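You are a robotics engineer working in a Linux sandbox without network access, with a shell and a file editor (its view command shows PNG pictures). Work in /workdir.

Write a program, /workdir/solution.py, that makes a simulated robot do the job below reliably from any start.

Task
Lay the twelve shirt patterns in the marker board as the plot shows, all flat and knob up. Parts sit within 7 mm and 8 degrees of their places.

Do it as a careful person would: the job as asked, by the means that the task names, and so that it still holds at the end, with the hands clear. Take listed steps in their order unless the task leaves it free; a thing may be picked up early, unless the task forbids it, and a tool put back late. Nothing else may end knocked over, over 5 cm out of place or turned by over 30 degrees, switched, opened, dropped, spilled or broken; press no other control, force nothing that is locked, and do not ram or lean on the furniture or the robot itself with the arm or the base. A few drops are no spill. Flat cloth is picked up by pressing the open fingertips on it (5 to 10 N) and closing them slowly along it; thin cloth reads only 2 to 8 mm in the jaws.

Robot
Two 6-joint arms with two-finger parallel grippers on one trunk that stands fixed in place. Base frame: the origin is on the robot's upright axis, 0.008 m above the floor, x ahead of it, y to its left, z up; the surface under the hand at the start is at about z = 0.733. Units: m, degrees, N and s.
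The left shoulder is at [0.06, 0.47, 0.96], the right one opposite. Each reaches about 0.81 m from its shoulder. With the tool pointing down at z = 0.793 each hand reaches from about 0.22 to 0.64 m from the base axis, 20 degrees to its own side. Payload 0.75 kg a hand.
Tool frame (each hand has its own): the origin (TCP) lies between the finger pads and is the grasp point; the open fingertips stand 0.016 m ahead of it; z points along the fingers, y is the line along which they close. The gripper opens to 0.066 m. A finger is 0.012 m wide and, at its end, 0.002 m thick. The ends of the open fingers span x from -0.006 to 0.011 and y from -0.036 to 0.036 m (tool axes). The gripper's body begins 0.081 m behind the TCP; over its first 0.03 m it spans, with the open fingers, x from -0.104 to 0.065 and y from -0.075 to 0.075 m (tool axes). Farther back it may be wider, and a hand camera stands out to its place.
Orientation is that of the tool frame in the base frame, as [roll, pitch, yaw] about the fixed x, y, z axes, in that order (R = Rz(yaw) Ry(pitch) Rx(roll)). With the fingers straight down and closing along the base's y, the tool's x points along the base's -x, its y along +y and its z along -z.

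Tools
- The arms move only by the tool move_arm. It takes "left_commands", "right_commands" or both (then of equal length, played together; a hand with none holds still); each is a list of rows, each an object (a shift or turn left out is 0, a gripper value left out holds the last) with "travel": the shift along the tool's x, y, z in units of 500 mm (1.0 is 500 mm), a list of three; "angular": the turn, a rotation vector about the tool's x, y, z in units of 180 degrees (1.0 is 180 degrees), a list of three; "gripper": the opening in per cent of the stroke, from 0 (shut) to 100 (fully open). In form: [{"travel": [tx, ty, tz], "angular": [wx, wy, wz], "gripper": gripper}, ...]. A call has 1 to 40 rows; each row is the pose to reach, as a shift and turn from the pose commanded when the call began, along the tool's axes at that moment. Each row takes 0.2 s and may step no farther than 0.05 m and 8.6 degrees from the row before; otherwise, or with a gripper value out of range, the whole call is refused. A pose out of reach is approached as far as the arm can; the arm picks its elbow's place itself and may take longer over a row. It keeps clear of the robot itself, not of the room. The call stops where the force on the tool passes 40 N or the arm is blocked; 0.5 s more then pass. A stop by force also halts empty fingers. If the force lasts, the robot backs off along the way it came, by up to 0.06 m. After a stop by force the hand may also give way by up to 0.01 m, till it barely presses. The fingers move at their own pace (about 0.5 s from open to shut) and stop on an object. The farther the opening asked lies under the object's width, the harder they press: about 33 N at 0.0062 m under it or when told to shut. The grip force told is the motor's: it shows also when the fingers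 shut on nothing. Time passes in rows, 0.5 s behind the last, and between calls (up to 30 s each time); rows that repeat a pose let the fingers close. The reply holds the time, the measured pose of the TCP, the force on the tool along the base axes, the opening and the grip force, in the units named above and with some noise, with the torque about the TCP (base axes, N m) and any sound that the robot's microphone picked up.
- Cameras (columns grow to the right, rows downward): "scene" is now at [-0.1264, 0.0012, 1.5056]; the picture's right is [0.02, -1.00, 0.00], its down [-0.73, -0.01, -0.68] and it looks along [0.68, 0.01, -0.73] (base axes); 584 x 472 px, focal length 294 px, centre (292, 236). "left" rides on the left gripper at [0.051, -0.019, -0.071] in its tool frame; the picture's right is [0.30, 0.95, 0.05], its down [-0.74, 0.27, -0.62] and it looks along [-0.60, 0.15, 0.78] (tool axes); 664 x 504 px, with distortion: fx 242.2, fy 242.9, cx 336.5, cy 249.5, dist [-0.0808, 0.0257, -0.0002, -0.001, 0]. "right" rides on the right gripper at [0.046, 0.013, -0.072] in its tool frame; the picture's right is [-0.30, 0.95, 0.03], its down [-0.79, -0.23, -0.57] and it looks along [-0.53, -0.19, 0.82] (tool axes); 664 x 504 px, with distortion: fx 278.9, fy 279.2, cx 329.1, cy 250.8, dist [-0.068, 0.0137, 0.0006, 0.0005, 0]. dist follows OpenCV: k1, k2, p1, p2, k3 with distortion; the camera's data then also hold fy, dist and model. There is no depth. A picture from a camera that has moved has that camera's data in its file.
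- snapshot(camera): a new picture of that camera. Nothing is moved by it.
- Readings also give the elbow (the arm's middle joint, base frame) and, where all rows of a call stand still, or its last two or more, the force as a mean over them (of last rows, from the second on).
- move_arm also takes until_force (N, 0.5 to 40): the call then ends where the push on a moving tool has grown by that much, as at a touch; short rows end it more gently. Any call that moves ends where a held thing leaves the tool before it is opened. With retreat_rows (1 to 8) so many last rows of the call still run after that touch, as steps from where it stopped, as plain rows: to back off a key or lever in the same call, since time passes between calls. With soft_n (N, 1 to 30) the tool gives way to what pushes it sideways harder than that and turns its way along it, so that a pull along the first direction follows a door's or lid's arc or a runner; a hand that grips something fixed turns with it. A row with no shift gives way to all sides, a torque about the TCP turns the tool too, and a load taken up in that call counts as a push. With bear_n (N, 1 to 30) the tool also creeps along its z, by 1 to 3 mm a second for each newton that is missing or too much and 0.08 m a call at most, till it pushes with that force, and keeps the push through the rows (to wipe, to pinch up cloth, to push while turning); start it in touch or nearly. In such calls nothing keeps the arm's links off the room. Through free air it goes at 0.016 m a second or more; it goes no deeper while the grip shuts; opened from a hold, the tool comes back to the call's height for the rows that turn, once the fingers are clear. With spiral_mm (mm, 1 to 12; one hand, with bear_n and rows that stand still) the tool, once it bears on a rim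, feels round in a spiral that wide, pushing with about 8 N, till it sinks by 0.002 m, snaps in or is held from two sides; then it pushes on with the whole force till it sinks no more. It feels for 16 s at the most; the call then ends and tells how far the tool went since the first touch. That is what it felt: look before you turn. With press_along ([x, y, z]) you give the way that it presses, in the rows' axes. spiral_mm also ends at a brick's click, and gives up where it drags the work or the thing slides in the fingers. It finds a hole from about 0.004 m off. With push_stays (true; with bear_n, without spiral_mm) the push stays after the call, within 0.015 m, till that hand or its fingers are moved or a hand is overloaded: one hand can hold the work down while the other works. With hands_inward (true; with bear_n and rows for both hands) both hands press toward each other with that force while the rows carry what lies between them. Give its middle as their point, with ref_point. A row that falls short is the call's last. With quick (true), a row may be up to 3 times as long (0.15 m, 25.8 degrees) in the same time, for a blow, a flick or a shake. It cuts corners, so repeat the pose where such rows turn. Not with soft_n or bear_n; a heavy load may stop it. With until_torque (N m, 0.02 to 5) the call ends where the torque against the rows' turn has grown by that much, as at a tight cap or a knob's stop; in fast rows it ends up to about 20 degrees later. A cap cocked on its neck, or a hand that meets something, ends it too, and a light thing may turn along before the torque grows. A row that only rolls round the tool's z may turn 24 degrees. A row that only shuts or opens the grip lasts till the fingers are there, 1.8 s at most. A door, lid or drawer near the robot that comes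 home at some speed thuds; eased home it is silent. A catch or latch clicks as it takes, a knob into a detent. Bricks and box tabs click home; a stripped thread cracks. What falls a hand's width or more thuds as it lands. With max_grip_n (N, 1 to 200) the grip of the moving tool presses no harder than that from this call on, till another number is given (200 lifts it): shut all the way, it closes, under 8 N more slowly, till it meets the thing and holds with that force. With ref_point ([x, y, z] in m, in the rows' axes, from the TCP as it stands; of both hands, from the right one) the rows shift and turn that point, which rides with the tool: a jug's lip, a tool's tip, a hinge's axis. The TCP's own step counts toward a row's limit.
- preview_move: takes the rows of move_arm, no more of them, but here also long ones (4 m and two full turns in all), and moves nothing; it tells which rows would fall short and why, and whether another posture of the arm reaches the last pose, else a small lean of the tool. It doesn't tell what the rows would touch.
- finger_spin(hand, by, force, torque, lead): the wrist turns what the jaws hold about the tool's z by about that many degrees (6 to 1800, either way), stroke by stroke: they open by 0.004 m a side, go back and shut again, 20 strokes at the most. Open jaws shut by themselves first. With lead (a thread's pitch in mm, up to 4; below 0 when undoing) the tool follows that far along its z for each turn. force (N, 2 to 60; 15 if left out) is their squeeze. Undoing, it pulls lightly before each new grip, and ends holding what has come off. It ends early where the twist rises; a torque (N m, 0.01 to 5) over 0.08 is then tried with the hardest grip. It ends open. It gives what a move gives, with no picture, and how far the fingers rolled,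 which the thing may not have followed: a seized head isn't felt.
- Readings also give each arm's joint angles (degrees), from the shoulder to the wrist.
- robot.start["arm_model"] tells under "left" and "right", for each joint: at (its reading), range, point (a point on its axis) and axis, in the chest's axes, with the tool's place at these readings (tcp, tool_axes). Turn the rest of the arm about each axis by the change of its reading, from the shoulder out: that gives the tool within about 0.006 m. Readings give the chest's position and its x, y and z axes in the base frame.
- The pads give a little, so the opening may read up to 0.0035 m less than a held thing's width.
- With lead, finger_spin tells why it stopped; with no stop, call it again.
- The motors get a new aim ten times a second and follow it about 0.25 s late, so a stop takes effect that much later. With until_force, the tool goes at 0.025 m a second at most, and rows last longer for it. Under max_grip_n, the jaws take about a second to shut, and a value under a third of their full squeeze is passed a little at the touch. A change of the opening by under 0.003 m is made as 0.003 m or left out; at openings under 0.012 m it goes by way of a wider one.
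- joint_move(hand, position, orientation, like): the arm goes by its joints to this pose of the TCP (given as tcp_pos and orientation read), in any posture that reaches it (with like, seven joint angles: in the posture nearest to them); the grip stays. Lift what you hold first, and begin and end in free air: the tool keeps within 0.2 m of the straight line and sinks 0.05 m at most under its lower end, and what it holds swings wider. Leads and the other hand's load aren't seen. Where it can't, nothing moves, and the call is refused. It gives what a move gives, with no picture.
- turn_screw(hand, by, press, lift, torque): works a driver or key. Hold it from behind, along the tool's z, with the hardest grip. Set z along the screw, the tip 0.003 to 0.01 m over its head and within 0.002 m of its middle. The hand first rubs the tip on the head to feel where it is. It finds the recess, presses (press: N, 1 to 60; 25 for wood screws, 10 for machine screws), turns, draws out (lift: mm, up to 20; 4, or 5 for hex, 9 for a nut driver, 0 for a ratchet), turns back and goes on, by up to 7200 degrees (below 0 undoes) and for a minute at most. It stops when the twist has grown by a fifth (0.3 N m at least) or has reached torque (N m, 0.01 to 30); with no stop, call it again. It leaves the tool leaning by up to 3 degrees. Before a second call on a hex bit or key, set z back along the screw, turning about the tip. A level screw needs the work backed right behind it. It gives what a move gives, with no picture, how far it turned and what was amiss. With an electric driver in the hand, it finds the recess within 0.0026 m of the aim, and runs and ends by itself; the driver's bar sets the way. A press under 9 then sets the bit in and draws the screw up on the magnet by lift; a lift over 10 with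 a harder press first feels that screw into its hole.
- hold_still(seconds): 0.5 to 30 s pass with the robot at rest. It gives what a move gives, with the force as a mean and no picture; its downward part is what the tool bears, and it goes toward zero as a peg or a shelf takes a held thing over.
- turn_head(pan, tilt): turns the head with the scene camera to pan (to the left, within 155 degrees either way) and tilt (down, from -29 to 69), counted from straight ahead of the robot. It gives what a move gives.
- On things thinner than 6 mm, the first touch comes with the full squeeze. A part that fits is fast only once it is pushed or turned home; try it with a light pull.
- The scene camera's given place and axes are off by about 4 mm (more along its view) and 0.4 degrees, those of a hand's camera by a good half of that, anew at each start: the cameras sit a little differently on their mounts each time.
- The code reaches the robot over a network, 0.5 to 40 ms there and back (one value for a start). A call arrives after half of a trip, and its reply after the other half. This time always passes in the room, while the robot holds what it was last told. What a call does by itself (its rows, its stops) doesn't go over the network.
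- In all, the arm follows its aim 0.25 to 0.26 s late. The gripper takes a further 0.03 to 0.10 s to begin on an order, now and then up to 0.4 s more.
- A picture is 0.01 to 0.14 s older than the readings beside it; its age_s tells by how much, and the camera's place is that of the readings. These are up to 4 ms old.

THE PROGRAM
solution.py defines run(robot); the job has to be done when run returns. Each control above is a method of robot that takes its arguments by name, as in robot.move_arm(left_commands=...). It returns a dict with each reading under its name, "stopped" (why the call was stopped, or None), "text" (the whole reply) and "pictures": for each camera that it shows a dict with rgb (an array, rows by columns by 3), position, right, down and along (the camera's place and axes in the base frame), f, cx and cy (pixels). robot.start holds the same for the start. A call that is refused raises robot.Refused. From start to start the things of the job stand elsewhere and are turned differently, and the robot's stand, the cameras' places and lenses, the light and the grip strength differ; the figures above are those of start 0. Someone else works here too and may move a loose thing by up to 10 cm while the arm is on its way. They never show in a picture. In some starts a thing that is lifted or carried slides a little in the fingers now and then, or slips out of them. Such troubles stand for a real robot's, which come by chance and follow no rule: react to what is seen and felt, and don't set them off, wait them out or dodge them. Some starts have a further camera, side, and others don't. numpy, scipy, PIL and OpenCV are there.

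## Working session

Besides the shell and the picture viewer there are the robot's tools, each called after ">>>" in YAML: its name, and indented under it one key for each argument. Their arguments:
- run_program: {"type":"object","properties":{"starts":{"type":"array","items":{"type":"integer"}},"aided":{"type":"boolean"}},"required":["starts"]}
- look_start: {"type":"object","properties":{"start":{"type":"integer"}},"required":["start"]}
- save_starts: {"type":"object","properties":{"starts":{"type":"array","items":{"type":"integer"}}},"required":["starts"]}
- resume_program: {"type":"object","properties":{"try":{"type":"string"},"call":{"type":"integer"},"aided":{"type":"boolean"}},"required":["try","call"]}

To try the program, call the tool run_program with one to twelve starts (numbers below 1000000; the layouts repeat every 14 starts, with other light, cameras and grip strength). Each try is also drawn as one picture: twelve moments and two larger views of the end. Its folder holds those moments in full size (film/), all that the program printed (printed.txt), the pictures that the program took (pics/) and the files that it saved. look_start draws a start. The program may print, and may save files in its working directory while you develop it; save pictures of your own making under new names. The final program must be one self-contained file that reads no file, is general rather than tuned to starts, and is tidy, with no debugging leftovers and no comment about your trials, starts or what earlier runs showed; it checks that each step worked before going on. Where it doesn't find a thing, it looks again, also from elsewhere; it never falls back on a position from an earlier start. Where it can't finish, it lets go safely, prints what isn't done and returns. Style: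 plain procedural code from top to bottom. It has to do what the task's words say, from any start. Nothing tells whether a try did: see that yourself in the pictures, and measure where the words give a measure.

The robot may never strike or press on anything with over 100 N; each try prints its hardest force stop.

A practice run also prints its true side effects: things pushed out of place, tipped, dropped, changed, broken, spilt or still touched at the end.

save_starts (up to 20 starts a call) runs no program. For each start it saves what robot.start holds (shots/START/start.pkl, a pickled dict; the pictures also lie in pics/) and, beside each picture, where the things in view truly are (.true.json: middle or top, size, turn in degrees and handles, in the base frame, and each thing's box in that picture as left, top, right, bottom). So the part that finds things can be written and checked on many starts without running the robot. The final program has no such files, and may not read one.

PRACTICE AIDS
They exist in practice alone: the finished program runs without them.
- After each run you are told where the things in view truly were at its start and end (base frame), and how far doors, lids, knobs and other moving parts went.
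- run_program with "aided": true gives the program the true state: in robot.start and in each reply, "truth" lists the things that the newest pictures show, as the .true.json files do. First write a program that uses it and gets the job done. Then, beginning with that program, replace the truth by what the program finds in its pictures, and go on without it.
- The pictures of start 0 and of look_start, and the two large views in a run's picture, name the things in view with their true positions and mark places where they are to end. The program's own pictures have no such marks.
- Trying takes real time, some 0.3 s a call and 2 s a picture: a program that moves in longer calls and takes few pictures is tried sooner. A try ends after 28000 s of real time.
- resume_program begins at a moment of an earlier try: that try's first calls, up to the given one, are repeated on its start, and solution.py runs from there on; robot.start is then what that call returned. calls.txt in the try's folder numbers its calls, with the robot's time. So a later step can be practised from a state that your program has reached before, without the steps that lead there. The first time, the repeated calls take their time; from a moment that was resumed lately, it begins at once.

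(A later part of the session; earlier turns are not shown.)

```bash
cd /workdir; ls; wc -l src/*; cat src/a_head.py src/b_geom.py src/c_est.py
```

```text
dev
pics
runs
shots
solution.py
src
start0
   62 src/a_head.py
  143 src/b_geom.py
  111 src/c_est.py
  236 src/d_fit.py
  256 src/e_find.py
  244 src/f_plan.py
  123 src/g_move.py
  321 src/h_job.py
   44 src/z_dev.py
 1540 total
"""Lays the twelve shirt patterns in the marker board as the plot shows.

The arms' readings are too coarse for gaps of 2 mm. So one Kalman filter holds the errors of the arms
and cameras together with the poses of the board and the patterns, and every picture corrects it by
the outlines that it shows. Lengths are in m and angles in radians; a pose is a 4 x 4 matrix.
"""
import cv2
import numpy as np
from scipy import ndimage
from scipy.spatial.transform import Rotation

MM = 0.001
DEG = np.pi / 180
SIDES = {'left': 1, 'right': -1}


def mirrored(half, flip):
    """A symmetric outline from one half of it."""
    other = [(x * flip[0], y * flip[1]) for x, y in half[::-1]]
    return half + [corner for corner in other if corner not in half]


# The parts at nominal size: each plate's outline, counter-clockwise, and the place of its knob, in mm.
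FRONT = [(0, 0), (132, 0), (135, 10), (141, 17), (150, 19), (144, 50), (122, 49), (112, 53), (108, 63),
         (58, 61), (6, 63), (0, 38)]
DRAWINGS = {
    'back': (mirrored([(150, 48), (126, 48), (115, 52), (110, 60), (58, 58), (6, 60), (0, 28)], (1, -1)), (72, 0)),
    'left front': (FRONT, (70, 30)),
    'right front': ([(x, -y) for x, y in FRONT[::-1]], (70, -30)),
    'sleeve': (mirrored([(122, 0), (120, 8), (113, 19), (101, 32), (96, 44), (0, 28)], (1, -1)), (60, 0)),
    'yoke': (mirrored([(46, 0), (46, 15), (19, 24), (13, 17), (0, 15)], (-1, 1)), (0, 7.5)),
    'collar': (mirrored([(37, 0), (44, 17), (20, 15)], (-1, 1)), (-18, 7.5)),
    'collar stand': (mirrored([(46, 0), (46, 8), (43, 12), (38, 14)], (-1, 1)), (20, 7)),
    'cuff': (mirrored([(25, 0), (25, 20)], (-1, 1)), (0, 10)),
    'pocket': (mirrored([(0, 0), (13.5, 6), (13.5, 30)], (-1, 1)), (0, 16)),
}
KIND = {kind + number: kind for kind in DRAWINGS
        for number in ((' 1', ' 2') if kind in ('sleeve', 'cuff', 'pocket') else ('',))}
OUTLINE = {name: np.subtract(*DRAWINGS[kind]) * MM for name, kind in KIND.items()}
SMALL = {name for name in KIND if np.ptp(OUTLINE[name][:, 1]) < 40 * MM}
PLATE, KNOB_TOP, KNOB_RADIUS = 4 * MM, 20 * MM, 5.5 * MM

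# The board: half of its floor, and the heights above the table of floor, inner wall and frame.
SQUARE = np.array([(-1, -1), (1, -1), (1, 1), (-1, 1)])
BOARD_HALF = np.array([139, 127]) * MM
FLOOR, WALL_TOP, FRAME_TOP, FRAME_WIDTH = 10 * MM, 14.2 * MM, 16.1 * MM, 14 * MM

# Cross-sections of a finger in the tool frame: z, x from and to, y from and to (outward of the opening).
FINGER = np.array([(15.15, -1.7, 8.2, -0.3, 1.3), (-10, -10.3, 12.5, 2, 12.1), (-22, -14, 14, 2, 20),
                   (-30, -15, 15, 2, 33), (-45, -17, 20, 2, 36), (-75, -20, 22, 3, 36)]) * MM

# Hue (degrees), saturation and brightness (the table's is 1), each from and to.
COLOURS = {
    'back': (30, 75, 0.35, 1, 0.4, 9), 'left front': (-30, 16, 0.3, 1, 0.3, 9),
    'right front': (4, 38, 0.46, 1, 0.4, 9), 'sleeve': (95, 168, 0.18, 1, 0.25, 9),
    'yoke': (0, 360, 0, 0.22, 0.5, 9), 'collar': (240, 300, 0.2, 1, 0.3, 9),
    'collar stand': (-55, 12, 0.13, 0.58, 0.35, 9), 'cuff': (158, 206, 0.3, 1, 0.22, 9),
    'pocket': (190, 230, 0.25, 1, 0.55, 9), 'floor': (200, 250, 0.17, 1, 0.15, 0.85),
    'wood': (10, 60, 0.17, 0.6, 0.4, 9), 'brass': (22, 75, 0.28, 1, 0.25, 9), 'finger': (0, 360, 0, 1, 0, 0.6),
}
GREY = 150  # pictures are balanced so that the table has this value


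# ---------------------------------------------------------------- geometry and kinematics

ARM = {'left': {}, 'right': {}}
JOINTS = [0, 1, 3, 4, 5, 6]


def frame(shift=(0, 0, 0), turn=(0, 0, 0)):
    """The pose, or stack of poses, with that origin and rotation vector."""
    shift, turn = np.broadcast_arrays(np.asarray(shift, float), np.asarray(turn, float))
    pose = np.tile(np.eye(4), shift.shape[:-1] + (1, 1))
    pose[..., :3, :3] = Rotation.from_rotvec(turn.reshape(-1, 3).copy()).as_matrix().reshape(turn.shape + (3,))
    pose[..., :3, 3] = shift
    return pose


def turned(yaw, shift=(0, 0, 0)):
    return frame(shift, np.multiply.outer(yaw, [0, 0, 1]))


def raised(pose, height):
    return frame((0, 0, height)) @ pose


def yaw_of(pose):
    return np.arctan2(pose[..., 1, 0] - pose[..., 0, 1], pose[..., 0, 0] + pose[..., 1, 1])


def turn_of(pose):
    return Rotation.from_matrix(pose[:3, :3]).as_rotvec()


def wrapped(angle):
    return (angle + np.pi) % (2 * np.pi) - np.pi


def length(vectors):
    return np.linalg.norm(vectors, axis=-1)


def apply(pose, points):
    return points @ np.swapaxes(pose[..., :3, :3], -1, -2) + pose[..., None, :3, 3]


def at_height(points, z):
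    return np.concatenate([points, np.full(points.shape[:-1] + (1,), z)], -1)


def grid(xs, ys):
    return np.stack(np.meshgrid(xs, ys), -1)


def table_grid(spacing):
    """Points over all of the table that the arms can reach."""
    return grid(np.arange(0.12, 0.86, spacing), np.arange(-0.74, 0.74, spacing))


def along(corners, spacing):
    """Points spread over the sides of a closed outline, and the direction of the side at each."""
    sides = np.roll(corners, -1, 0) - corners
    counts = np.ceil(length(sides) / spacing).astype(int)
    side = np.repeat(np.arange(len(corners)), counts)
    share = np.concatenate([(np.arange(count) + 0.5) / count for count in counts])
    return corners[side] + share[:, None] * sides[side], sides[side] / length(sides[side])[:, None]


def joint_frames(arm, angles):
    """How each link has moved from where it is with all joints at zero."""
    frames = [np.eye(4)]
    for axis, point, angle in zip(arm['axes'], arm['points'], np.moveaxis(angles, -1, 0)):
        joint = frame(point, np.multiply.outer(angle, axis))
        joint[..., :3, 3] -= joint[..., :3, :3] @ point
        frames.append(frames[-1] @ joint)
    return frames[1:]


def forward(hand, angles):
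    return joint_frames(ARM[hand], angles)[-1] @ ARM[hand]['tool']


def inverse(hand, pose):
    """Joint angles for a tool pose, elbow up. Beyond reach the arm comes out straight."""
    arm = ARM[hand]
    shoulder, elbow, wrist = arm['points'][[1, 2, 4]]
    upper, fore = length(elbow - shoulder), length(wrist - elbow)
    crank = np.arctan2(*(elbow - shoulder)[[0, 2]])
    hand_frame = pose @ np.linalg.inv(arm['tool'])
    x, y, z = np.moveaxis(apply(hand_frame, wrist[None])[..., 0, :] - shoulder, -1, 0)
    bend = np.arccos(np.clip((x * x + y * y + z * z - upper ** 2 - fore ** 2) / (2 * upper * fore), -1, 1))
    heading = np.arctan2(y, x)
    slope = np.arctan2(np.hypot(x, y), z) - np.arctan2(fore * np.sin(bend), upper + fore * np.cos(bend))
    rest = frame(turn=np.multiply.outer(-slope - bend, [0, 1, 0])) @ turned(-heading) @ hand_frame
    angles = [heading, slope - crank, bend + crank, np.arctan2(rest[..., 1, 2], rest[..., 0, 2]),
              np.arccos(np.clip(rest[..., 2, 2], -1, 1)), np.arctan2(rest[..., 2, 1], -rest[..., 2, 0])]
    return np.stack(angles, -1) * arm['axes'].sum(1)


def gravity_torque(hand, angles):
    """What the weight of upper arm, forearm and gripper puts on each joint, in N m."""
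    arm = ARM[hand]
    links = np.array(joint_frames(arm, angles))
    points = apply(links, arm['points'][:, None])[:, 0]
    axes = np.einsum('jab,jb->ja', links[:, :3, :3], arm['axes'])
    gripper = (links[-1] @ arm['tool'] @ [-0.01, 0, -0.11, 1])[:3]
    torque = np.zeros(6)
    for mass, centre, count in (0.8, points[1:3].mean(0), 2), (0.7, points[[2, 4]].mean(0), 4), (0.9, gripper, 6):
        torque[:count] += np.sum(np.cross(centre - points, [0, 0, -9.81 * mass]) * axes, 1)[:count]
    return torque


def read_pose(reply, hand):
    turn = Rotation.from_euler('xyz', reply[hand + '_orientation'], degrees=True).as_rotvec()
    return frame(reply[hand + '_tcp_pos'], turn)


def picture_pose(picture):
    axes = np.transpose([picture['right'], picture['down'], picture['along']])
    return frame(picture['position'], turn_of(axes))


def note_readings(reply):
    for hand, arm in ARM.items():
        arm['angles'] = inverse(hand, read_pose(reply, hand))
        arm['width'] = reply[hand + '_width']


def load_arms(start):
    """Takes the arm models back to zero angles, where each arm lies in a plane with its axes along the base's."""
    for hand, arm in ARM.items():
        model, chest = start['arm_model'][hand], np.array(start['chest position'])
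        axes = np.array(model['axis'])[JOINTS]
        arm.update(axes=axes / length(axes)[:, None], points=np.array(model['point'])[JOINTS] + chest)
        links = np.array(joint_frames(arm, -np.radians(model['at'])[JOINTS]))
        points = apply(links, arm['points'][:, None])[:, 0]
        tool = links[-1] @ frame(model['tcp'] + chest, turn_of(np.transpose(model['tool_axes'])))
        tool[:3, :3] = np.round(tool[:3, :3])
        points[:, 1] = tool[1, 3] = points[1, 1]
        points[3:, 0] = tool[0, 3] = points[2, 0]
        arm.update(axes=np.round(np.einsum('jab,jb->ja', links[:, :3, :3], arm['axes'])), points=points, tool=tool,
                   mount=np.linalg.inv(read_pose(start, hand)) @ picture_pose(start['pictures'][hand]),
                   last_look=np.zeros(6), extra_lag=np.zeros((2, 6)), command=read_pose(start, hand), adrift=True)
    note_readings(start)


# ---------------------------------------------------------------- the estimate

# Its blocks, with their first uncertainty. A joint's reading is off by an offset, by a share of its angle
# and by bending under load; "stray" is what these leave unexplained near the present posture.
FIRST_DOUBT = {'table': [0.02], 'size': [0.05], 'edge bias': [0.3, 0.5, 0.2, 0.5],
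               'scene camera': [0.005, 0.005, 0.01] + [0.6 * DEG] * 3}
for side in SIDES:
    FIRST_DOUBT[side + ' offset'] = np.array([1, 1, 1.5, 3, 3, 3]) * DEG
    FIRST_DOUBT[side + ' gain'] = [0.008] * 6
    FIRST_DOUBT[side + ' flex'] = np.array([0, 0.1, 0.15, 0.4, 0.4, 0]) * DEG
    FIRST_DOUBT[side + ' stray'] = [0.7 * MM] * 3 + [0.2 * DEG] * 3
    FIRST_DOUBT[side + ' camera'] = [0.002, 0.002, 0.004] + [0.2 * DEG] * 3
for body in ['board', *KIND]:
    FIRST_DOUBT[body] = [0.01, 0.01, 0, 0, 0, 3 * DEG]
ENDS = np.cumsum([len(sigma) for sigma in FIRST_DOUBT.values()])
BLOCK = {name: slice(end - len(sigma), end) for (name, sigma), end in zip(FIRST_DOUBT.items(), ENDS)}
MEAN = np.zeros(ENDS[-1])
COVARIANCE = np.diag(np.concatenate(list(FIRST_DOUBT.values())) ** 2)
FOUND = set()   # the patterns whose whereabouts are known
ASLANT = set()  # those that aren't known to lie flat
HELD = {}       # pattern: (hand, its knob's frame in the tool's when it was gripped, with y across the pads)


def doubt(shift, yaw, height=0, tilt=0):
    """The uncertainty of a body's pose, from mm and degrees."""
    return np.array([shift * MM, shift * MM, height * MM, tilt * DEG, tilt * DEG, yaw * DEG])


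def slack(shift, yaw, height, tilt):
    """The same for a held pattern: the pads keep its knob from moving or tilting toward them."""
    return doubt(shift, yaw, height, tilt) * [1, 0.3, 1, 0.3, 1, 1]


def loosen(name, sigma, keep=1.0):
    """Makes a block less certain, and keeps only that share of what was known of it."""
    block = BLOCK[name]
    MEAN[block] *= keep
    COVARIANCE[block, :] *= keep
    COVARIANCE[:, block] *= keep
    COVARIANCE[block, block] += np.diag(np.square(sigma))


def restart(name, mean, sigma):
    loosen(name, sigma, keep=0)
    MEAN[BLOCK[name]] = mean


def size(state=MEAN):
    return 1 + state[..., BLOCK['size'].start]


def table(state=MEAN):
    return 0.733 + state[..., BLOCK['table'].start]


def block_frame(name, state):
    values = state[..., BLOCK[name]]
    return frame(values[..., :3], values[..., 3:] * [1, 1, 0]) @ turned(values[..., 5])


def joint_error(hand, angles, state=MEAN):
    return (state[..., BLOCK[hand + ' offset']] + state[..., BLOCK[hand + ' gain']] * angles
            + state[..., BLOCK[hand + ' flex']] * gravity_torque(hand, angles))


def tool_pose(hand, state=MEAN):
    """Where the tool truly is."""
    angles = ARM[hand]['angles']
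    return forward(hand, angles + joint_error(hand, angles, state)) @ block_frame(hand + ' stray', state)


def body_pose(name, state=MEAN):
    """A pattern's origin lies under its knob, the board's on the table; x is the plot's right, y its top."""
    if name in ARM:
        return tool_pose(name, state)
    pose = block_frame(name, state)
    if name in HELD:
        hand, grip = HELD[name]
        return tool_pose(hand, state) @ grip @ pose
    pose[..., 2, 3] = table(state) + size(state) * pose[..., 2, 3]
    return pose


def set_pose(name, pose, sigma):
    yaw = yaw_of(pose)
    restart(name, [*pose[:2, 3], (pose[2, 3] - table()) / size(), *turn_of(pose @ turned(-yaw))[:2], yaw], sigma)


def note_grip(name, hand):
    seat = np.linalg.inv(tool_pose(hand)) @ body_pose(name)
    seat[1, 3] = 0
    yaw = np.arctan2(*seat[1, :2])
    seat = seat @ turned(-yaw) @ frame(turn=(np.arcsin(seat[1, 2]), 0, 0))
    HELD[name] = hand, seat
    restart(name, [0, 0, 0, 0, 0, yaw], slack(1.5, 3, 0.7, 2))


def camera_pose(shot, state=MEAN):
    camera = shot['camera']
    given = tool_pose(camera, state) @ ARM[camera]['mount'] if camera in ARM else picture_pose(shot)
    return given @ block_frame(camera + ' camera', state)


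def body_to_camera(shot, name, state=MEAN):
    """Takes points of a body's nominal drawing to the camera's frame."""
    view = np.linalg.inv(camera_pose(shot, state)) @ body_pose(name, state)
    if name not in ARM:
        view[..., :3, :3] *= np.asarray(size(state))[..., None, None]
    return view
```

```bash
cd /workdir; cat src/d_fit.py
```

```text
# ---------------------------------------------------------------- fitting outlines to pictures

WHITE = {}  # camera: the table's colour in its pictures
RING = KNOB_RADIUS * turned(np.arange(18) * 20 * DEG)[:, :2, 0]
KNOB = np.vstack([at_height(RING, PLATE), at_height(RING, KNOB_TOP)])


def project(shot, points):
    """The pixels of points in the camera's frame."""
    k1, k2, p1, p2 = shot.get('dist', np.zeros(4))[:4]
    x, y = np.moveaxis(points[..., :2] / np.maximum(points[..., 2:], MM), -1, 0)
    r2 = np.minimum(x * x + y * y, 4)
    radial = 1 + k1 * r2 + k2 * r2 * r2
    u = shot['f'] * (x * radial + 2 * p1 * x * y + p2 * (r2 + 2 * x * x))
    v = shot.get('fy', shot['f']) * (y * radial + 2 * p2 * x * y + p1 * (r2 + 2 * y * y))
    return np.stack([u + shot['cx'] - 0.5, v + shot['cy'] - 0.5], -1).clip(-9000, 9000)


def sample(image, pixels):
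    """The image's values at a table of pixels; zero outside of it."""
    return cv2.remap(image, pixels.astype(np.float32), None, cv2.INTER_LINEAR)


def has_colour(rgb, colour):
    hue, saturation, value = np.moveaxis(cv2.cvtColor(rgb, cv2.COLOR_RGB2HSV), -1, 0)
    first, last, palest, deepest, darkest, brightest = COLOURS[colour]
    return (((hue - first) % 360 <= last - first) & (palest <= saturation) & (saturation <= deepest)
            & (darkest * GREY < value) & (value < brightest * GREY))


def seen_at(shot, points):
    """What the picture shows at a table of points in the room, and which of them are in view."""
    seen = apply(np.linalg.inv(camera_pose(shot)), points)
    pixels = project(shot, seen)
    return sample(shot['rgb'], pixels), (sample(shot['open'], pixels) > 0.99) & (seen[..., 2] > 0.02)


def finger_sections(width, sign):
    return np.array([[(x, sign * (width / 2 + y), z) for x, y in ((x0, y0), (x1, y0), (x1, y1), (x0, y1))]
                     for z, x0, x1, y0, y1 in FINGER])


def blot(mask, pixels, margin, hull=True):
    polygon = pixels.reshape(-1, 2).round().astype(np.int32)
    polygon = cv2.convexHull(polygon) if hull else polygon
    cv2.fillPoly(mask, [polygon], 0)
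    cv2.polylines(mask, [polygon], True, 0, 2 * margin)


def open_view(shot, width):
    """Marks what the fingers don't hide at that opening."""
    mask = np.pad(np.ones(np.subtract(shot['rgb'].shape[:2], 10), np.float32), 5)
    for sign in (1, -1) if shot['camera'] in ARM else ():
        pixels = project(shot, apply(body_to_camera(shot, shot['camera']), finger_sections(width, sign)))
        for index in range(len(FINGER) - 1):
            blot(mask, pixels[index:index + 2], 5 if index else 3)
    return mask


def take_picture(robot, camera):
    shot = dict(robot.snapshot(camera=camera)['pictures'][camera], camera=camera)
    shot['rgb'] = np.asarray(shot['rgb'], np.float32)
    arm = ARM.get(camera, {})
    if arm:
        arm['angles'] = inverse(camera, picture_pose(shot) @ np.linalg.inv(arm['mount']))
        keep = np.exp(-0.01 - length(arm['angles'] - arm['last_look']) / 0.7)
        loosen(camera + ' stray', np.sqrt(1 - keep ** 2) * np.array(FIRST_DOUBT[camera + ' stray']), keep)
        arm.update(last_look=arm['angles'], shot=shot)
    shot['open'] = open_view(shot, arm.get('width'))
    if camera not in WHITE:
        rgb, in_view = seen_at(shot, at_height(table_grid(0.01), table()))
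        rgb = rgb[in_view]
        WHITE[camera] = np.median(rgb[rgb.min(1) >= np.percentile(rgb.min(1), 40)], 0)
    shot['rgb'] = shot['rgb'] * (GREY / WHITE[camera])
    return shot


def clear_views(shot, name):
    """Marks where no finger, knob or pattern is in the way: of that body's faces, and of its knob."""
    masks = np.stack([shot['open'], shot['open']])
    if name in ARM:
        return np.ones_like(masks)
    to_camera = np.linalg.inv(camera_pose(shot))
    for other in (FOUND | {name}) & set(KIND):
        view = to_camera @ body_pose(other)
        for mask in masks[:1 if other == name else 2] if view[2, 3] > 0.04 else ():
            blot(mask, project(shot, apply(view, size() * KNOB)), 3)
            if name == 'board' or (other in HELD and other != name):
                rim = along(OUTLINE[other], 4 * MM)[0]
                for z in 0, PLATE:
                    blot(mask, project(shot, apply(view, size() * at_height(rim, z))), 4, hull=False)
    return masks


def visible_rims(shot, name, view):
    """A body's outlines as seen from the camera, with the body to their left. Each is a tuple: points, their
    directions, the height of the side face that shows beside them, points of the face within, and its colour."""
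    eye = np.linalg.inv(view)[:3, 3]
    if name in ARM:
        rims = []
        for sign in 1, -1:
            corners = finger_sections(ARM[name]['width'], sign)[:2].reshape(-1, 3)
            pixels = project(shot, apply(view, corners)).astype(np.float32)
            points, ways = along(corners[cv2.convexHull(pixels, clockwise=True, returnPoints=False)[:, 0]], MM)
            tip = points[:, 2] > FINGER[1, 0] + MM
            rims.append((points[tip], ways[tip], np.zeros(tip.sum()), (points + corners[4:].mean(0)) / 2, 'finger'))
        return rims
    if name == 'board':
        outer, middle = SQUARE * (BOARD_HALF + FRAME_WIDTH), SQUARE * (BOARD_HALF + 0.6 * FRAME_WIDTH)
        faces = [(SQUARE * BOARD_HALF, WALL_TOP, 0, 0.85 * SQUARE * BOARD_HALF, 'floor'),
                 (outer, FRAME_TOP, FRAME_TOP, middle, 'wood')]
    else:
        within = OUTLINE[name] * np.maximum(0.7, 1 - 16 * MM / np.ptp(OUTLINE[name], axis=0))
        faces = [(OUTLINE[name], PLATE, PLATE, within, KIND[name])]
        if name in SMALL and length(eye) < 0.19:
            faces.append((RING, KNOB_TOP - 0.5 * MM, 0, 0.6 * RING, 'brass'))
    rims = []
    for corners, z, side, within, colour in faces:
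        points, ways = along(at_height(corners, z), np.clip(np.ptp(corners, axis=0).sum() / 70, MM, 3 * MM))
        to_eye = eye - points
        facing = np.sum(to_eye * np.cross(ways, [0, 0, 1]), 1)
        steepest = 0.15 if colour == 'brass' else 0.6
        good = (to_eye[:, 2] > 0.25 * length(to_eye)) & ((side > 0) | (facing < steepest * to_eye[:, 2]))
        if colour == 'wood':  # a ruler covers the frame's near side, and a label the middle of the far one
            good &= (np.abs(points[:, 0]) > 0.08) & (points[:, 1] > -BOARD_HALF[1])
        rims.append((points[good], ways[good], side * (facing[good] > 0),
                     along(at_height(within, z), 2 * MM)[0], colour))
    return rims


def telling(rgb, colour):
    """The channels in which the edges of that colour show best."""
    red, _, blue = np.split(rgb, 3, -1)
    if colour == 'brass':
        return 200 * np.clip((red - blue) / (red + blue + 20), 0, 0.6)
    return 1.5 * red if colour == 'floor' else rgb


def find_edges(shot, pixels, normals, side_width, reach, colour, spots):
    """Looks along each normal for the end of the face: how far off it is, or nan. Shadows make a face's colour
    vary, so it is taken from the nearest of some spots on it. A lit side looks like the face: an edge with
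    another hue beyond it is more likely the side's lower one."""
    steps = np.arange(-np.ceil(reach) - 6, np.ceil(reach + side_width.max()) + 4.1, 0.5)
    profiles = telling(sample(shot['rgb'], pixels[:, None] + steps[:, None] * normals[:, None]), colour)
    nearness = (100 + length(pixels[:, None] - spots) ** 2) ** -3.0
    face = telling(nearness @ sample(shot['rgb'], spots[None])[0] / nearness.sum(1)[:, None], colour)[:, None]
    brightness = np.sum(profiles * face, -1) / (length(face) + 1e-3)
    tint = np.maximum(length(profiles) ** 2 - brightness ** 2, 0)
    unlike = ((brightness - length(face)) / (0.2 * length(face) + 18)) ** 2 + tint / (0.1 * length(face) + 9) ** 2
    face_within = np.exp(-np.roll(unlike, 5, 1) - 0.3 * np.roll(unlike, 9, 1).clip(0, 4))
    hue_beyond = np.roll(np.exp(-tint / (0.14 * brightness + 3) ** 2), -4, 1)
    slope = 2 * length(ndimage.gaussian_filter1d(profiles, 1.3, axis=1, order=1))
    before, after = np.roll(slope, 1, 1), np.roll(slope, -1, 1)
    strength = (slope >= before) * (slope > after) * (slope > 4) * face_within * slope / (slope + 15)
    peaks = steps + 0.25 * (before - after) / np.minimum(before + after - 2 * slope, -1e-6)
    wide = (side_width[:, None] > 3) & (colour != 'wood')
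    offsets = np.hstack([peaks, peaks - side_width[:, None]])
    scores = np.hstack([strength * (1 - 0.7 * wide * (1 - hue_beyond)), strength * wide * (1 - 0.7 * hue_beyond)])
    scores *= (np.abs(offsets) <= reach) * np.exp(-0.5 * (offsets / reach) ** 2)
    best = np.arange(len(pixels)), scores.argmax(1)
    return np.where(scores[best] > 0.04, offsets[best], np.nan)


def measure(shot, name, state, masks, reach):
    """How far the picture's edges lie outside a body's expected outline, in pixels, and how the outline moves
    with the state. Without a reach, looks as far as the estimate is uncertain."""
    views = body_to_camera(shot, name, state + np.vstack([0 * state, 1e-6 * np.eye(len(state))]))
    view, change = views[0], (views[1:, :3] - views[0, :3]).reshape(-1, 12) / 1e-6
    offsets, jacobians, reaches = [np.zeros(0)], [np.zeros((0, len(state)))], [0]
    for points, ways, sides, within, colour in visible_rims(shot, name, view):
        everything = project(shot, apply(view, np.vstack([points, within])))
        clear, clear_within = np.split(sample(masks[int(colour == 'brass')], everything[None])[0] > 0.99, [len(points)])
        spots = everything[None, len(points):]
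        shade = 2 if colour in DRAWINGS else 1  # the hand's shadow may lie on a plate
        spots = spots[has_colour(shade * sample(shot['rgb'], spots), colour) & clear_within]
        there = len(spots) > 0.2 * clear_within.sum()
        if clear.sum() < 5 or clear_within.sum() < 3 or (name == 'board' and not there):
            continue
        points, ways, sides = points[clear], ways[clear], sides[clear]
        seen = apply(view, points)
        pixels = project(shot, seen)
        flow = (project(shot, seen[:, None] + 1e-5 * np.eye(3)) - pixels[:, None]) / 1e-5
        normals = np.einsum('na,nab->nb', ways @ view[:3, :3].T, flow)[:, ::-1] * [-1, 1]
        normals /= length(normals)[:, None]
        pull = np.einsum('nab,nb->na', flow, normals)
        jacobian = (pull[:, :, None] * at_height(points, 1)[:, None]).reshape(-1, 12) @ change.T
        side_width = np.abs(pull @ view[:3, 2]) * sides
        jacobian[:, BLOCK['edge bias']] = np.minimum(side_width[:, None], [0, 1, 4, 0]) + [1, 0, 0, colour == 'brass']
        pixels += normals * (jacobian * state)[:, BLOCK['edge bias']].sum(1, keepdims=True)
        spread = np.sqrt(np.sum(jacobian @ COVARIANCE * jacobian, 1)).mean()
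        if colour == 'wood' and (reach or 3 * spread + 2) > 8:  # from afar, the ruler on the frame would mislead
            continue
        reaches.append(reach or np.clip(3 * spread + 2, 4, 50))
        offsets.append(find_edges(shot, pixels, normals, side_width, reaches[-1], colour, spots) if there
                       else np.full(len(points), np.nan))
        jacobians.append(jacobian)
        TRACE.append((name, points, pixels, normals, offsets[-1], side_width, pull @ view[:3, :3], ways))  # DEV
    return np.concatenate(offsets), np.vstack(jacobians), max(reaches)


def fit(shot, name, needed):
    """Corrects the estimate by a body's outline if that share of it lies on edges, near where it was expected.
    Returns the share (0 if it doesn't fit), or None if the body is out of view."""
    masks = clear_views(shot, name)
    restart('edge bias', [0, 0, 0, 0.9], FIRST_DOUBT['edge bias'])
    step, reach, fine_rounds = np.zeros_like(MEAN), None, 0
    while fine_rounds < 2:
        TRACE.clear()  # DEV
        offsets, jacobian, reach = measure(shot, name, MEAN + step, masks, reach)
        hit = np.isfinite(offsets)
        if len(offsets) < (15 if name in HELD else 30):
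            return None
        active = np.flatnonzero(np.abs(jacobian).max(0) > 1e-4)
        jacobian, prior = jacobian[hit][:, active], COVARIANCE[np.ix_(active, active)]
        misses = offsets[hit]
        wanted = misses + jacobian @ step[active]
        for width in reach * np.array([0.6, 0.4, 0.25, 0.2]):
            weights = 30 / max(len(misses), 30) / (0.6 * width) ** 2 / (1 + (misses / width) ** 2) ** 2
            information = jacobian.T * weights @ jacobian
            damping = np.linalg.inv(np.eye(len(active)) + information @ prior)
            force = damping @ (jacobian.T * weights @ wanted)
            step = COVARIANCE[:, active] @ force
            misses = wanted - jacobian @ step[active]
        fine_rounds += reach <= 4
        reach = max(3, 0.6 * reach)
    share = np.sum(np.abs(misses) < 1.3) / len(offsets)
    FITS.append((name, share, force @ prior @ force, len(offsets), list(TRACE), step[BLOCK['edge bias']]))  # DEV
    if share < needed or force @ prior @ force > 40:
        return 0
    MEAN[:] += step
    COVARIANCE[:] -= COVARIANCE[:, active] @ damping @ information @ COVARIANCE[active]
    COVARIANCE[:] = (COVARIANCE + COVARIANCE.T) / 2
    return share
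TRACE, FITS = [], []  # DEV
```

```bash
cd /workdir; cat src/e_find.py
```

```text
# ---------------------------------------------------------------- finding things

CARD = {}    # the pose of the plot's middle on its card, and half its width and height
PLACES = {}  # pattern: its pose in the board's nominal drawing


def blobs(mask):
    """The outlines of a mask's patches, the largest first."""
    mask = cv2.morphologyEx(mask.astype(np.uint8), cv2.MORPH_OPEN, np.ones((3, 3)))
    return sorted(cv2.findContours(mask, cv2.RETR_EXTERNAL, cv2.CHAIN_APPROX_NONE)[0], key=cv2.contourArea)[::-1]


def edge_field(rgb):
    """Edge strength from 0 to 1 as complex numbers, at twice the angle of the edge."""
    gradient = (ndimage.gaussian_filter(rgb, (1.2, 1.2, 0), order=(0, 1, 0))
                + 1j * ndimage.gaussian_filter(rgb, (1.2, 1.2, 0), order=(1, 0, 0)))
    return -np.sum(gradient ** 2, -1) / (np.sum(np.abs(gradient) ** 2, -1) + 4 ** 2)


def best_match(field, name, spots, yaws, knob_shift=(0, 0), bonus=0):
    """Where in a plan view of one pixel per nominal mm the pattern lies best: score, knob's pixel and yaw."""
    def agreement(points, ways):
        columns, rows = np.moveaxis((spots[:, None] + points).round().astype(int), -1, 0)
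        values = field[rows.clip(0, field.shape[0] - 1), columns.clip(0, field.shape[1] - 1)]
        return (values @ (ways @ [1, -1j]) ** 2).real / len(points)

    spots = spots.reshape(-1, 2)
    ring, ring_ways = along(RING / MM, 9)
    points, ways = along(OUTLINE[name] / MM, np.ptp(OUTLINE[name], axis=0).sum() / MM / 40)
    scores = np.array([agreement(points @ turn.T, ways @ turn.T) for turn in turned(yaws)[:, :2, :2]])
    scores = 0.8 * scores + 0.2 * agreement(ring + knob_shift, ring_ways) + bonus
    yaw, spot = np.unravel_index(scores.argmax(), scores.shape)
    return scores.max(), spots[spot], yaws[yaw]


def find_board(shot):
    points = table_grid(2 * MM)
    rgb, in_view = seen_at(shot, at_height(points, table() + WALL_TOP))
    for blob in blobs(has_colour(rgb, 'floor') & in_view)[:3]:
        centre, sides, angle = cv2.minAreaRect(blob)
        if np.allclose(np.sort(sides) * MM, np.sort(BOARD_HALF), rtol=0.2):
            yaw = ((angle + 45) % 90 - 135) * DEG
            set_pose('board', turned(yaw, [*(points[0, 0] + 2 * MM * np.array(centre)), table()]), doubt(12, 3))
            if fit(shot, 'board', 0.5):
                return True
    return False


def match_near(shot, name, patch):
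    """The pattern's best pose with its knob close to a patch of points, and how well it matches there."""
    eye, step = camera_pose(shot)[:3, 3], MM * size()
    ground = ground_under(patch.mean(0))
    patch = onto_level(eye, patch, ground + (0.7 * KNOB_TOP if KIND[name] == 'yoke' else PLATE))
    middle = patch.mean(0)
    window = middle + step * grid(np.arange(-135, 136), np.arange(-135, 136))
    rgb, in_view = seen_at(shot, at_height(window, ground + PLATE))
    field = edge_field(rgb) * in_view
    knob_shift = (onto_level(eye, np.r_[middle, ground + KNOB_TOP * size()], ground + PLATE) - middle) / step
    hull = cv2.convexHull(np.float32((patch - window[0, 0]) / step))
    spots = np.array([(x, y) for x in range(87, 184, 2) for y in range(87, 184, 2)
                      if cv2.pointPolygonTest(hull, (x, y), True) > -10])
    brass = sample(cv2.blur(np.float32(has_colour(rgb, 'brass')), (9, 9)), (spots + knob_shift)[None])[0]
    _, spot, yaw = best_match(field, name, spots, np.arange(0, 360, 3) * DEG, knob_shift, 0.2 * brass)
    span = np.arange(-2, 2.1, 0.5)
    score, spot, yaw = best_match(field, name, spot + grid(span, span), yaw + span * DEG, knob_shift)
    return score, turned(yaw, [*(window[0, 0] + spot * step), ground])


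def patches(shot, name):
    """The outlines in the room of what may be the pattern: by its colour, or by its knob's if it is as white as
    the table."""
    points, level, eye = table_grid(2 * MM), table() + PLATE, camera_pose(shot)[:3, 3]
    if 'plan' not in shot:
        shot['plan'] = seen_at(shot, at_height(points, level))
    rgb, in_view = shot['plan']
    by_knob = name == 'yoke'
    mask = has_colour(rgb, 'brass' if by_knob else KIND[name]) & in_view
    mask = (mask & (length(points - eye[:2]) < 1.7 * (eye[2] - level)) & on_table(points)).astype(np.uint8)
    known = [footprint(other) + [0, 0, PLATE] for other in FOUND - {name} if by_knob or KIND[other] == KIND[name]]
    for rim in known + list(frame_bars(0, FRAME_TOP) if by_knob else []):
        blot(mask, (onto_level(eye, rim, level) - points[0, 0]) / (2 * MM), 1, hull=False)
    area = 180 if by_knob else cv2.contourArea(np.float32(OUTLINE[name] / MM))
    return [at_height(points[0, 0] + 2 * MM * blob[:, 0], level)
            for blob in blobs(mask) if (0.08 if by_knob else 0.15) < 4 * cv2.contourArea(blob) / area < 2.5]


def find_pattern(shot, name):
    """Seeks a pattern that lies flat anywhere in the picture."""
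    matches = [match_near(shot, name, patch) for patch in patches(shot, name)]
    score, pose = max(matches, key=lambda match: match[0], default=(0, None))
    FINDS.append((name, score, pose))  # DEV
    FOUND.discard(name)
    if score > 0.55:
        set_pose(name, pose, doubt(3, 5))
        if fit(shot, name, 0.72) != 0:
            FOUND.add(name)
    return name in FOUND


def note_clues(shot, name):
    """Adds the layers that speak for the pattern: its plate's colour, brass, and the edge field's two parts."""
    rgb, field = shot['rgb'], edge_field(shot['rgb'])
    plate = has_colour(rgb, KIND[name])
    if name == 'yoke':  # it stands out only from its own shadow
        plate &= cv2.blur(rgb[..., 2], (3, 3)) > 1.02 * cv2.blur(rgb[..., 2], (35, 35))
    layers = np.dstack([plate, has_colour(rgb, 'brass'), field.real, field.imag])
    shot['clues'] = np.float32(layers * clear_views(shot, name)[1, ..., None])
    shot['from room'] = np.linalg.inv(camera_pose(shot))
    return shot


def likeness(shot, name, poses):
    """For each pose of the pattern, how well its plate, knob and outline agree with the picture's clues."""
    views = shot['from room'] @ poses
    eyes = np.linalg.inv(views)[:, None, :3, 3]
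    rim, ways = along(at_height(OUTLINE[name], 0), np.ptp(OUTLINE[name], axis=0).sum() / 16)
    upper = (np.sum((eyes - rim) * np.cross(ways, [0, 0, 1]), -1) > 0) != (eyes[..., 2] > 0)
    contour = rim + upper[..., None] * [0, 0, PLATE]
    parts = (rim + np.cross([0, 0, 1.5 * MM], ways) + [0, 0, PLATE / 2], 0.6 * KNOB[::3] + [0, 0, 0.3 * KNOB_TOP],
             contour, contour + MM * ways)
    plate, knob, outline, ahead = (project(shot, apply(views, size() * part)) for part in parts)
    edges = sample(shot['clues'], outline)[..., 2:] @ [1, 1j] * np.exp(-2j * np.angle((ahead - outline) @ [1, 1j]))
    return np.stack([sample(shot['clues'], plate)[..., 0].mean(1), sample(shot['clues'], knob)[..., 1].mean(1),
                     edges.real.mean(1)], -1)


def match_anyhow(shots, name, point):
    """The pose near a point that agrees best with several pictures, however the pattern lies, and its likeness.
    Many guesses climb by ever smaller random steps, and the worst drop out."""
    def score(poses):
        return sum(likeness(shot, name, poses) for shot in shots) @ [1, 0.7, 1.5]

    random, poses = np.random.default_rng(0), []
    spots = random.uniform([*point - 0.05, table()], [*point + 0.05, table() + 0.045], (30000, 3))
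    votes = sum(sample(shot['clues'], project(shot, apply(shot['from room'], spots))[None])[0] for shot in shots)
    for layer, height in enumerate((PLATE / 2, 0.6 * KNOB_TOP)):
        likely = spots[np.argsort(20 * length(spots[:, :2] - point) - votes[:, layer])[:100]].repeat(80, 0)
        yaws, tilts = random.uniform(-np.pi, np.pi, (2, len(likely), 1))
        tilts = tilts * turned(random.laplace(0, 0.4, len(likely)))[:, :3, 0] * (1 if name in SMALL else 0.15)
        guesses = turned(yaws[:, 0], likely) @ frame(turn=tilts) @ frame((0, 0, -height))
        poses.append(guesses[np.argsort(-score(guesses))[:200]])
    poses, arms = np.vstack(poses), np.abs(OUTLINE[name]).max(0)[[1, 0, 0]]
    for count, stride in zip(np.geomspace(400, 1, 50).astype(int), np.geomspace(4 * MM, 0.15 * MM, 50)):
        steps = random.normal(0, stride, (len(poses), 16, 6)) * np.linspace(0, 1.3, 16)[:, None]
        tries = poses[:, None] @ frame(steps[..., :3], 1.5 * steps[..., 3:] / arms)
        scores = score(np.vstack(tries)).reshape(len(poses), -1)
        best = np.argsort(-scores.max(1))[:count]
        poses = tries[best, scores[best].argmax(1)]
    return poses[0], np.mean([likeness(shot, name, poses)[0] for shot in shots], 0)
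FINDS = []  # DEV


def onto_level(eye, points, z):
    """Where the rays from the eye through the points meet that height."""
    return eye[:2] + (points - eye)[..., :2] * (z - eye[2]) / (points - eye)[..., 2:]


def in_board(points):
    """Points of the room in the board's nominal drawing."""
    board = body_pose('board')
    return (points[..., :2] - board[:2, 3]) @ board[:2, :2] / size()


def on_table(points):
    """The board is screwed on halfway along the table."""
    x, y = np.moveaxis(size() * in_board(points), -1, 0)
    return (np.abs(x) < 0.62) & (-0.25 < y) & (y < 0.45)


def frame_bars(overhang, z):
    """The outlines in the room of the four bars of the board's frame, the near and the far one that much wider."""
    inner, outer = SQUARE * BOARD_HALF, SQUARE * (BOARD_HALF + FRAME_WIDTH + [0, overhang])
    bars = np.array([[inner[k - 1], outer[k - 1], outer[k], inner[k]] for k in range(4)])
    return apply(body_pose('board'), size() * at_height(bars, z))


def footprint(name, pose=None):
    return apply(body_pose(name) if pose is None else pose, size() * at_height(OUTLINE[name], 0))


def over_board(points, margin=0):
    return np.all(np.abs(in_board(points)) < BOARD_HALF + margin, -1)


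def ground_under(point):
    return table() + FLOOR * size() * over_board(point)


def lying_flat(pose):
    return turned(yaw_of(pose), [*pose[:2, 3], ground_under(pose[:3, 3])])


def find_plot(shot):
    """Points in line with the plot's corners, counter-clockwise from its lower left, or None."""
    wall = np.roll(at_height(grid(np.arange(0.6, -0.6, -MM), np.arange(0.55, 1.2, MM)), 0.8), 1, -1)
    rgb, in_view = seen_at(shot, wall)
    for blob in blobs((np.ptp(rgb, axis=-1) > 0.22 * rgb.max(-1)) & in_view)[:4]:
        within = cv2.fillPoly(np.zeros(in_view.shape, np.uint8), [blob], 1) > 0
        hull = cv2.convexHull(blob)
        corners = cv2.approxPolyDP(hull, 0.04 * cv2.arcLength(hull, True), True)[:, 0]
        shares = [has_colour(rgb[within][None], kind).mean() for kind in ('back', 'sleeve', 'left front')]
        if len(corners) != 4 or min(shares) < 0.05:
            continue
        corners = np.roll(corners, -corners.sum(1).argmin(), 0)
        lines = []
        for start, end in zip(corners, np.roll(corners, -1, 0)):
            outward = (end - start)[::-1] * [1, -1]
            band = start + grid(np.linspace(-0.03, 0.04, 81), np.linspace(0.05, 0.95, 40)) @ [outward, end - start]
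            whiter = ndimage.gaussian_filter1d(sample(rgb.min(-1), band), 3, order=1)
            dx, dy, x, y = cv2.fitLine(band[np.arange(40), whiter.argmax(1)], cv2.DIST_L1, 0, 0.01, 0.001).ravel()
            lines.append(np.cross([x, y, 1], [dx, dy, 0]))
        crossings = np.cross(np.roll(lines, 1, 0), lines)
        return wall[0, 0] + crossings[:, :2] / crossings[:, 2:] @ [[0, -MM, 0], [0, 0, MM]]
    return None


def find_card(shot):
    """Finds how the plot stands: it has the board's shape, and its lower edge is just above the table."""
    corners = find_plot(shot)
    if corners is None:
        return False
    camera = camera_pose(shot)
    rays = apply(np.linalg.inv(camera), corners)
    _, turn, shift = cv2.solvePnP(at_height(SQUARE * BOARD_HALF, 0), rays[:, :2] / rays[:, 2:], np.eye(3), None)
    pose = frame(turn=turn_of(camera)) @ frame(shift.ravel(), turn.ravel())
    scale = (table() + 0.012 - camera[2, 3]) / (pose @ [0, -BOARD_HALF[1], 0, 1])[2]
    CARD.update(pose=frame(camera[:3, 3] + scale * pose[:3, 3], turn_of(pose)), half=scale * BOARD_HALF)
    return True


def read_plot(shot):
    """Each pattern's place as a pose in the board's nominal drawing, or None if the picture doesn't show them all."""
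    corners = find_plot(shot)
    if corners is None:
        return None
    half = (BOARD_HALF / MM + 5).round()
    sheet = grid(np.arange(-half[0], half[0] + 1), np.arange(-half[1], half[1] + 1))
    warp = cv2.getPerspectiveTransform(np.float32(SQUARE * BOARD_HALF / MM), np.float32(corners[:, 1:]))
    points = np.roll(at_height(cv2.perspectiveTransform(sheet, warp), corners[0, 0]), 1, -1)
    rgb = seen_at(shot, points)[0]
    PLOTS.append(rgb)  # DEV
    field, free, places = edge_field(rgb), np.ones(sheet.shape[:2], np.uint8), {}
    for name in KIND:
        spots = 2 * np.argwhere(free[::2, ::2])[:, ::-1]
        _, spot, yaw = best_match(field, name, spots, np.arange(4) * 90 * DEG)
        span = np.arange(-2, 2.1, 0.25)
        score, spot, yaw = best_match(field, name, spot + grid(span, span), np.array([yaw]))
        FINDS.append((name, score, spot))  # DEV
        if score < 0.5:
            return None
        places[name] = turned(yaw, [*((spot - half) * MM), FLOOR])
        blot(free, apply(places[name], at_height(OUTLINE[name], 0))[:, :2] / MM + half, 1, hull=False)
    return places
PLOTS = []  # DEV
```

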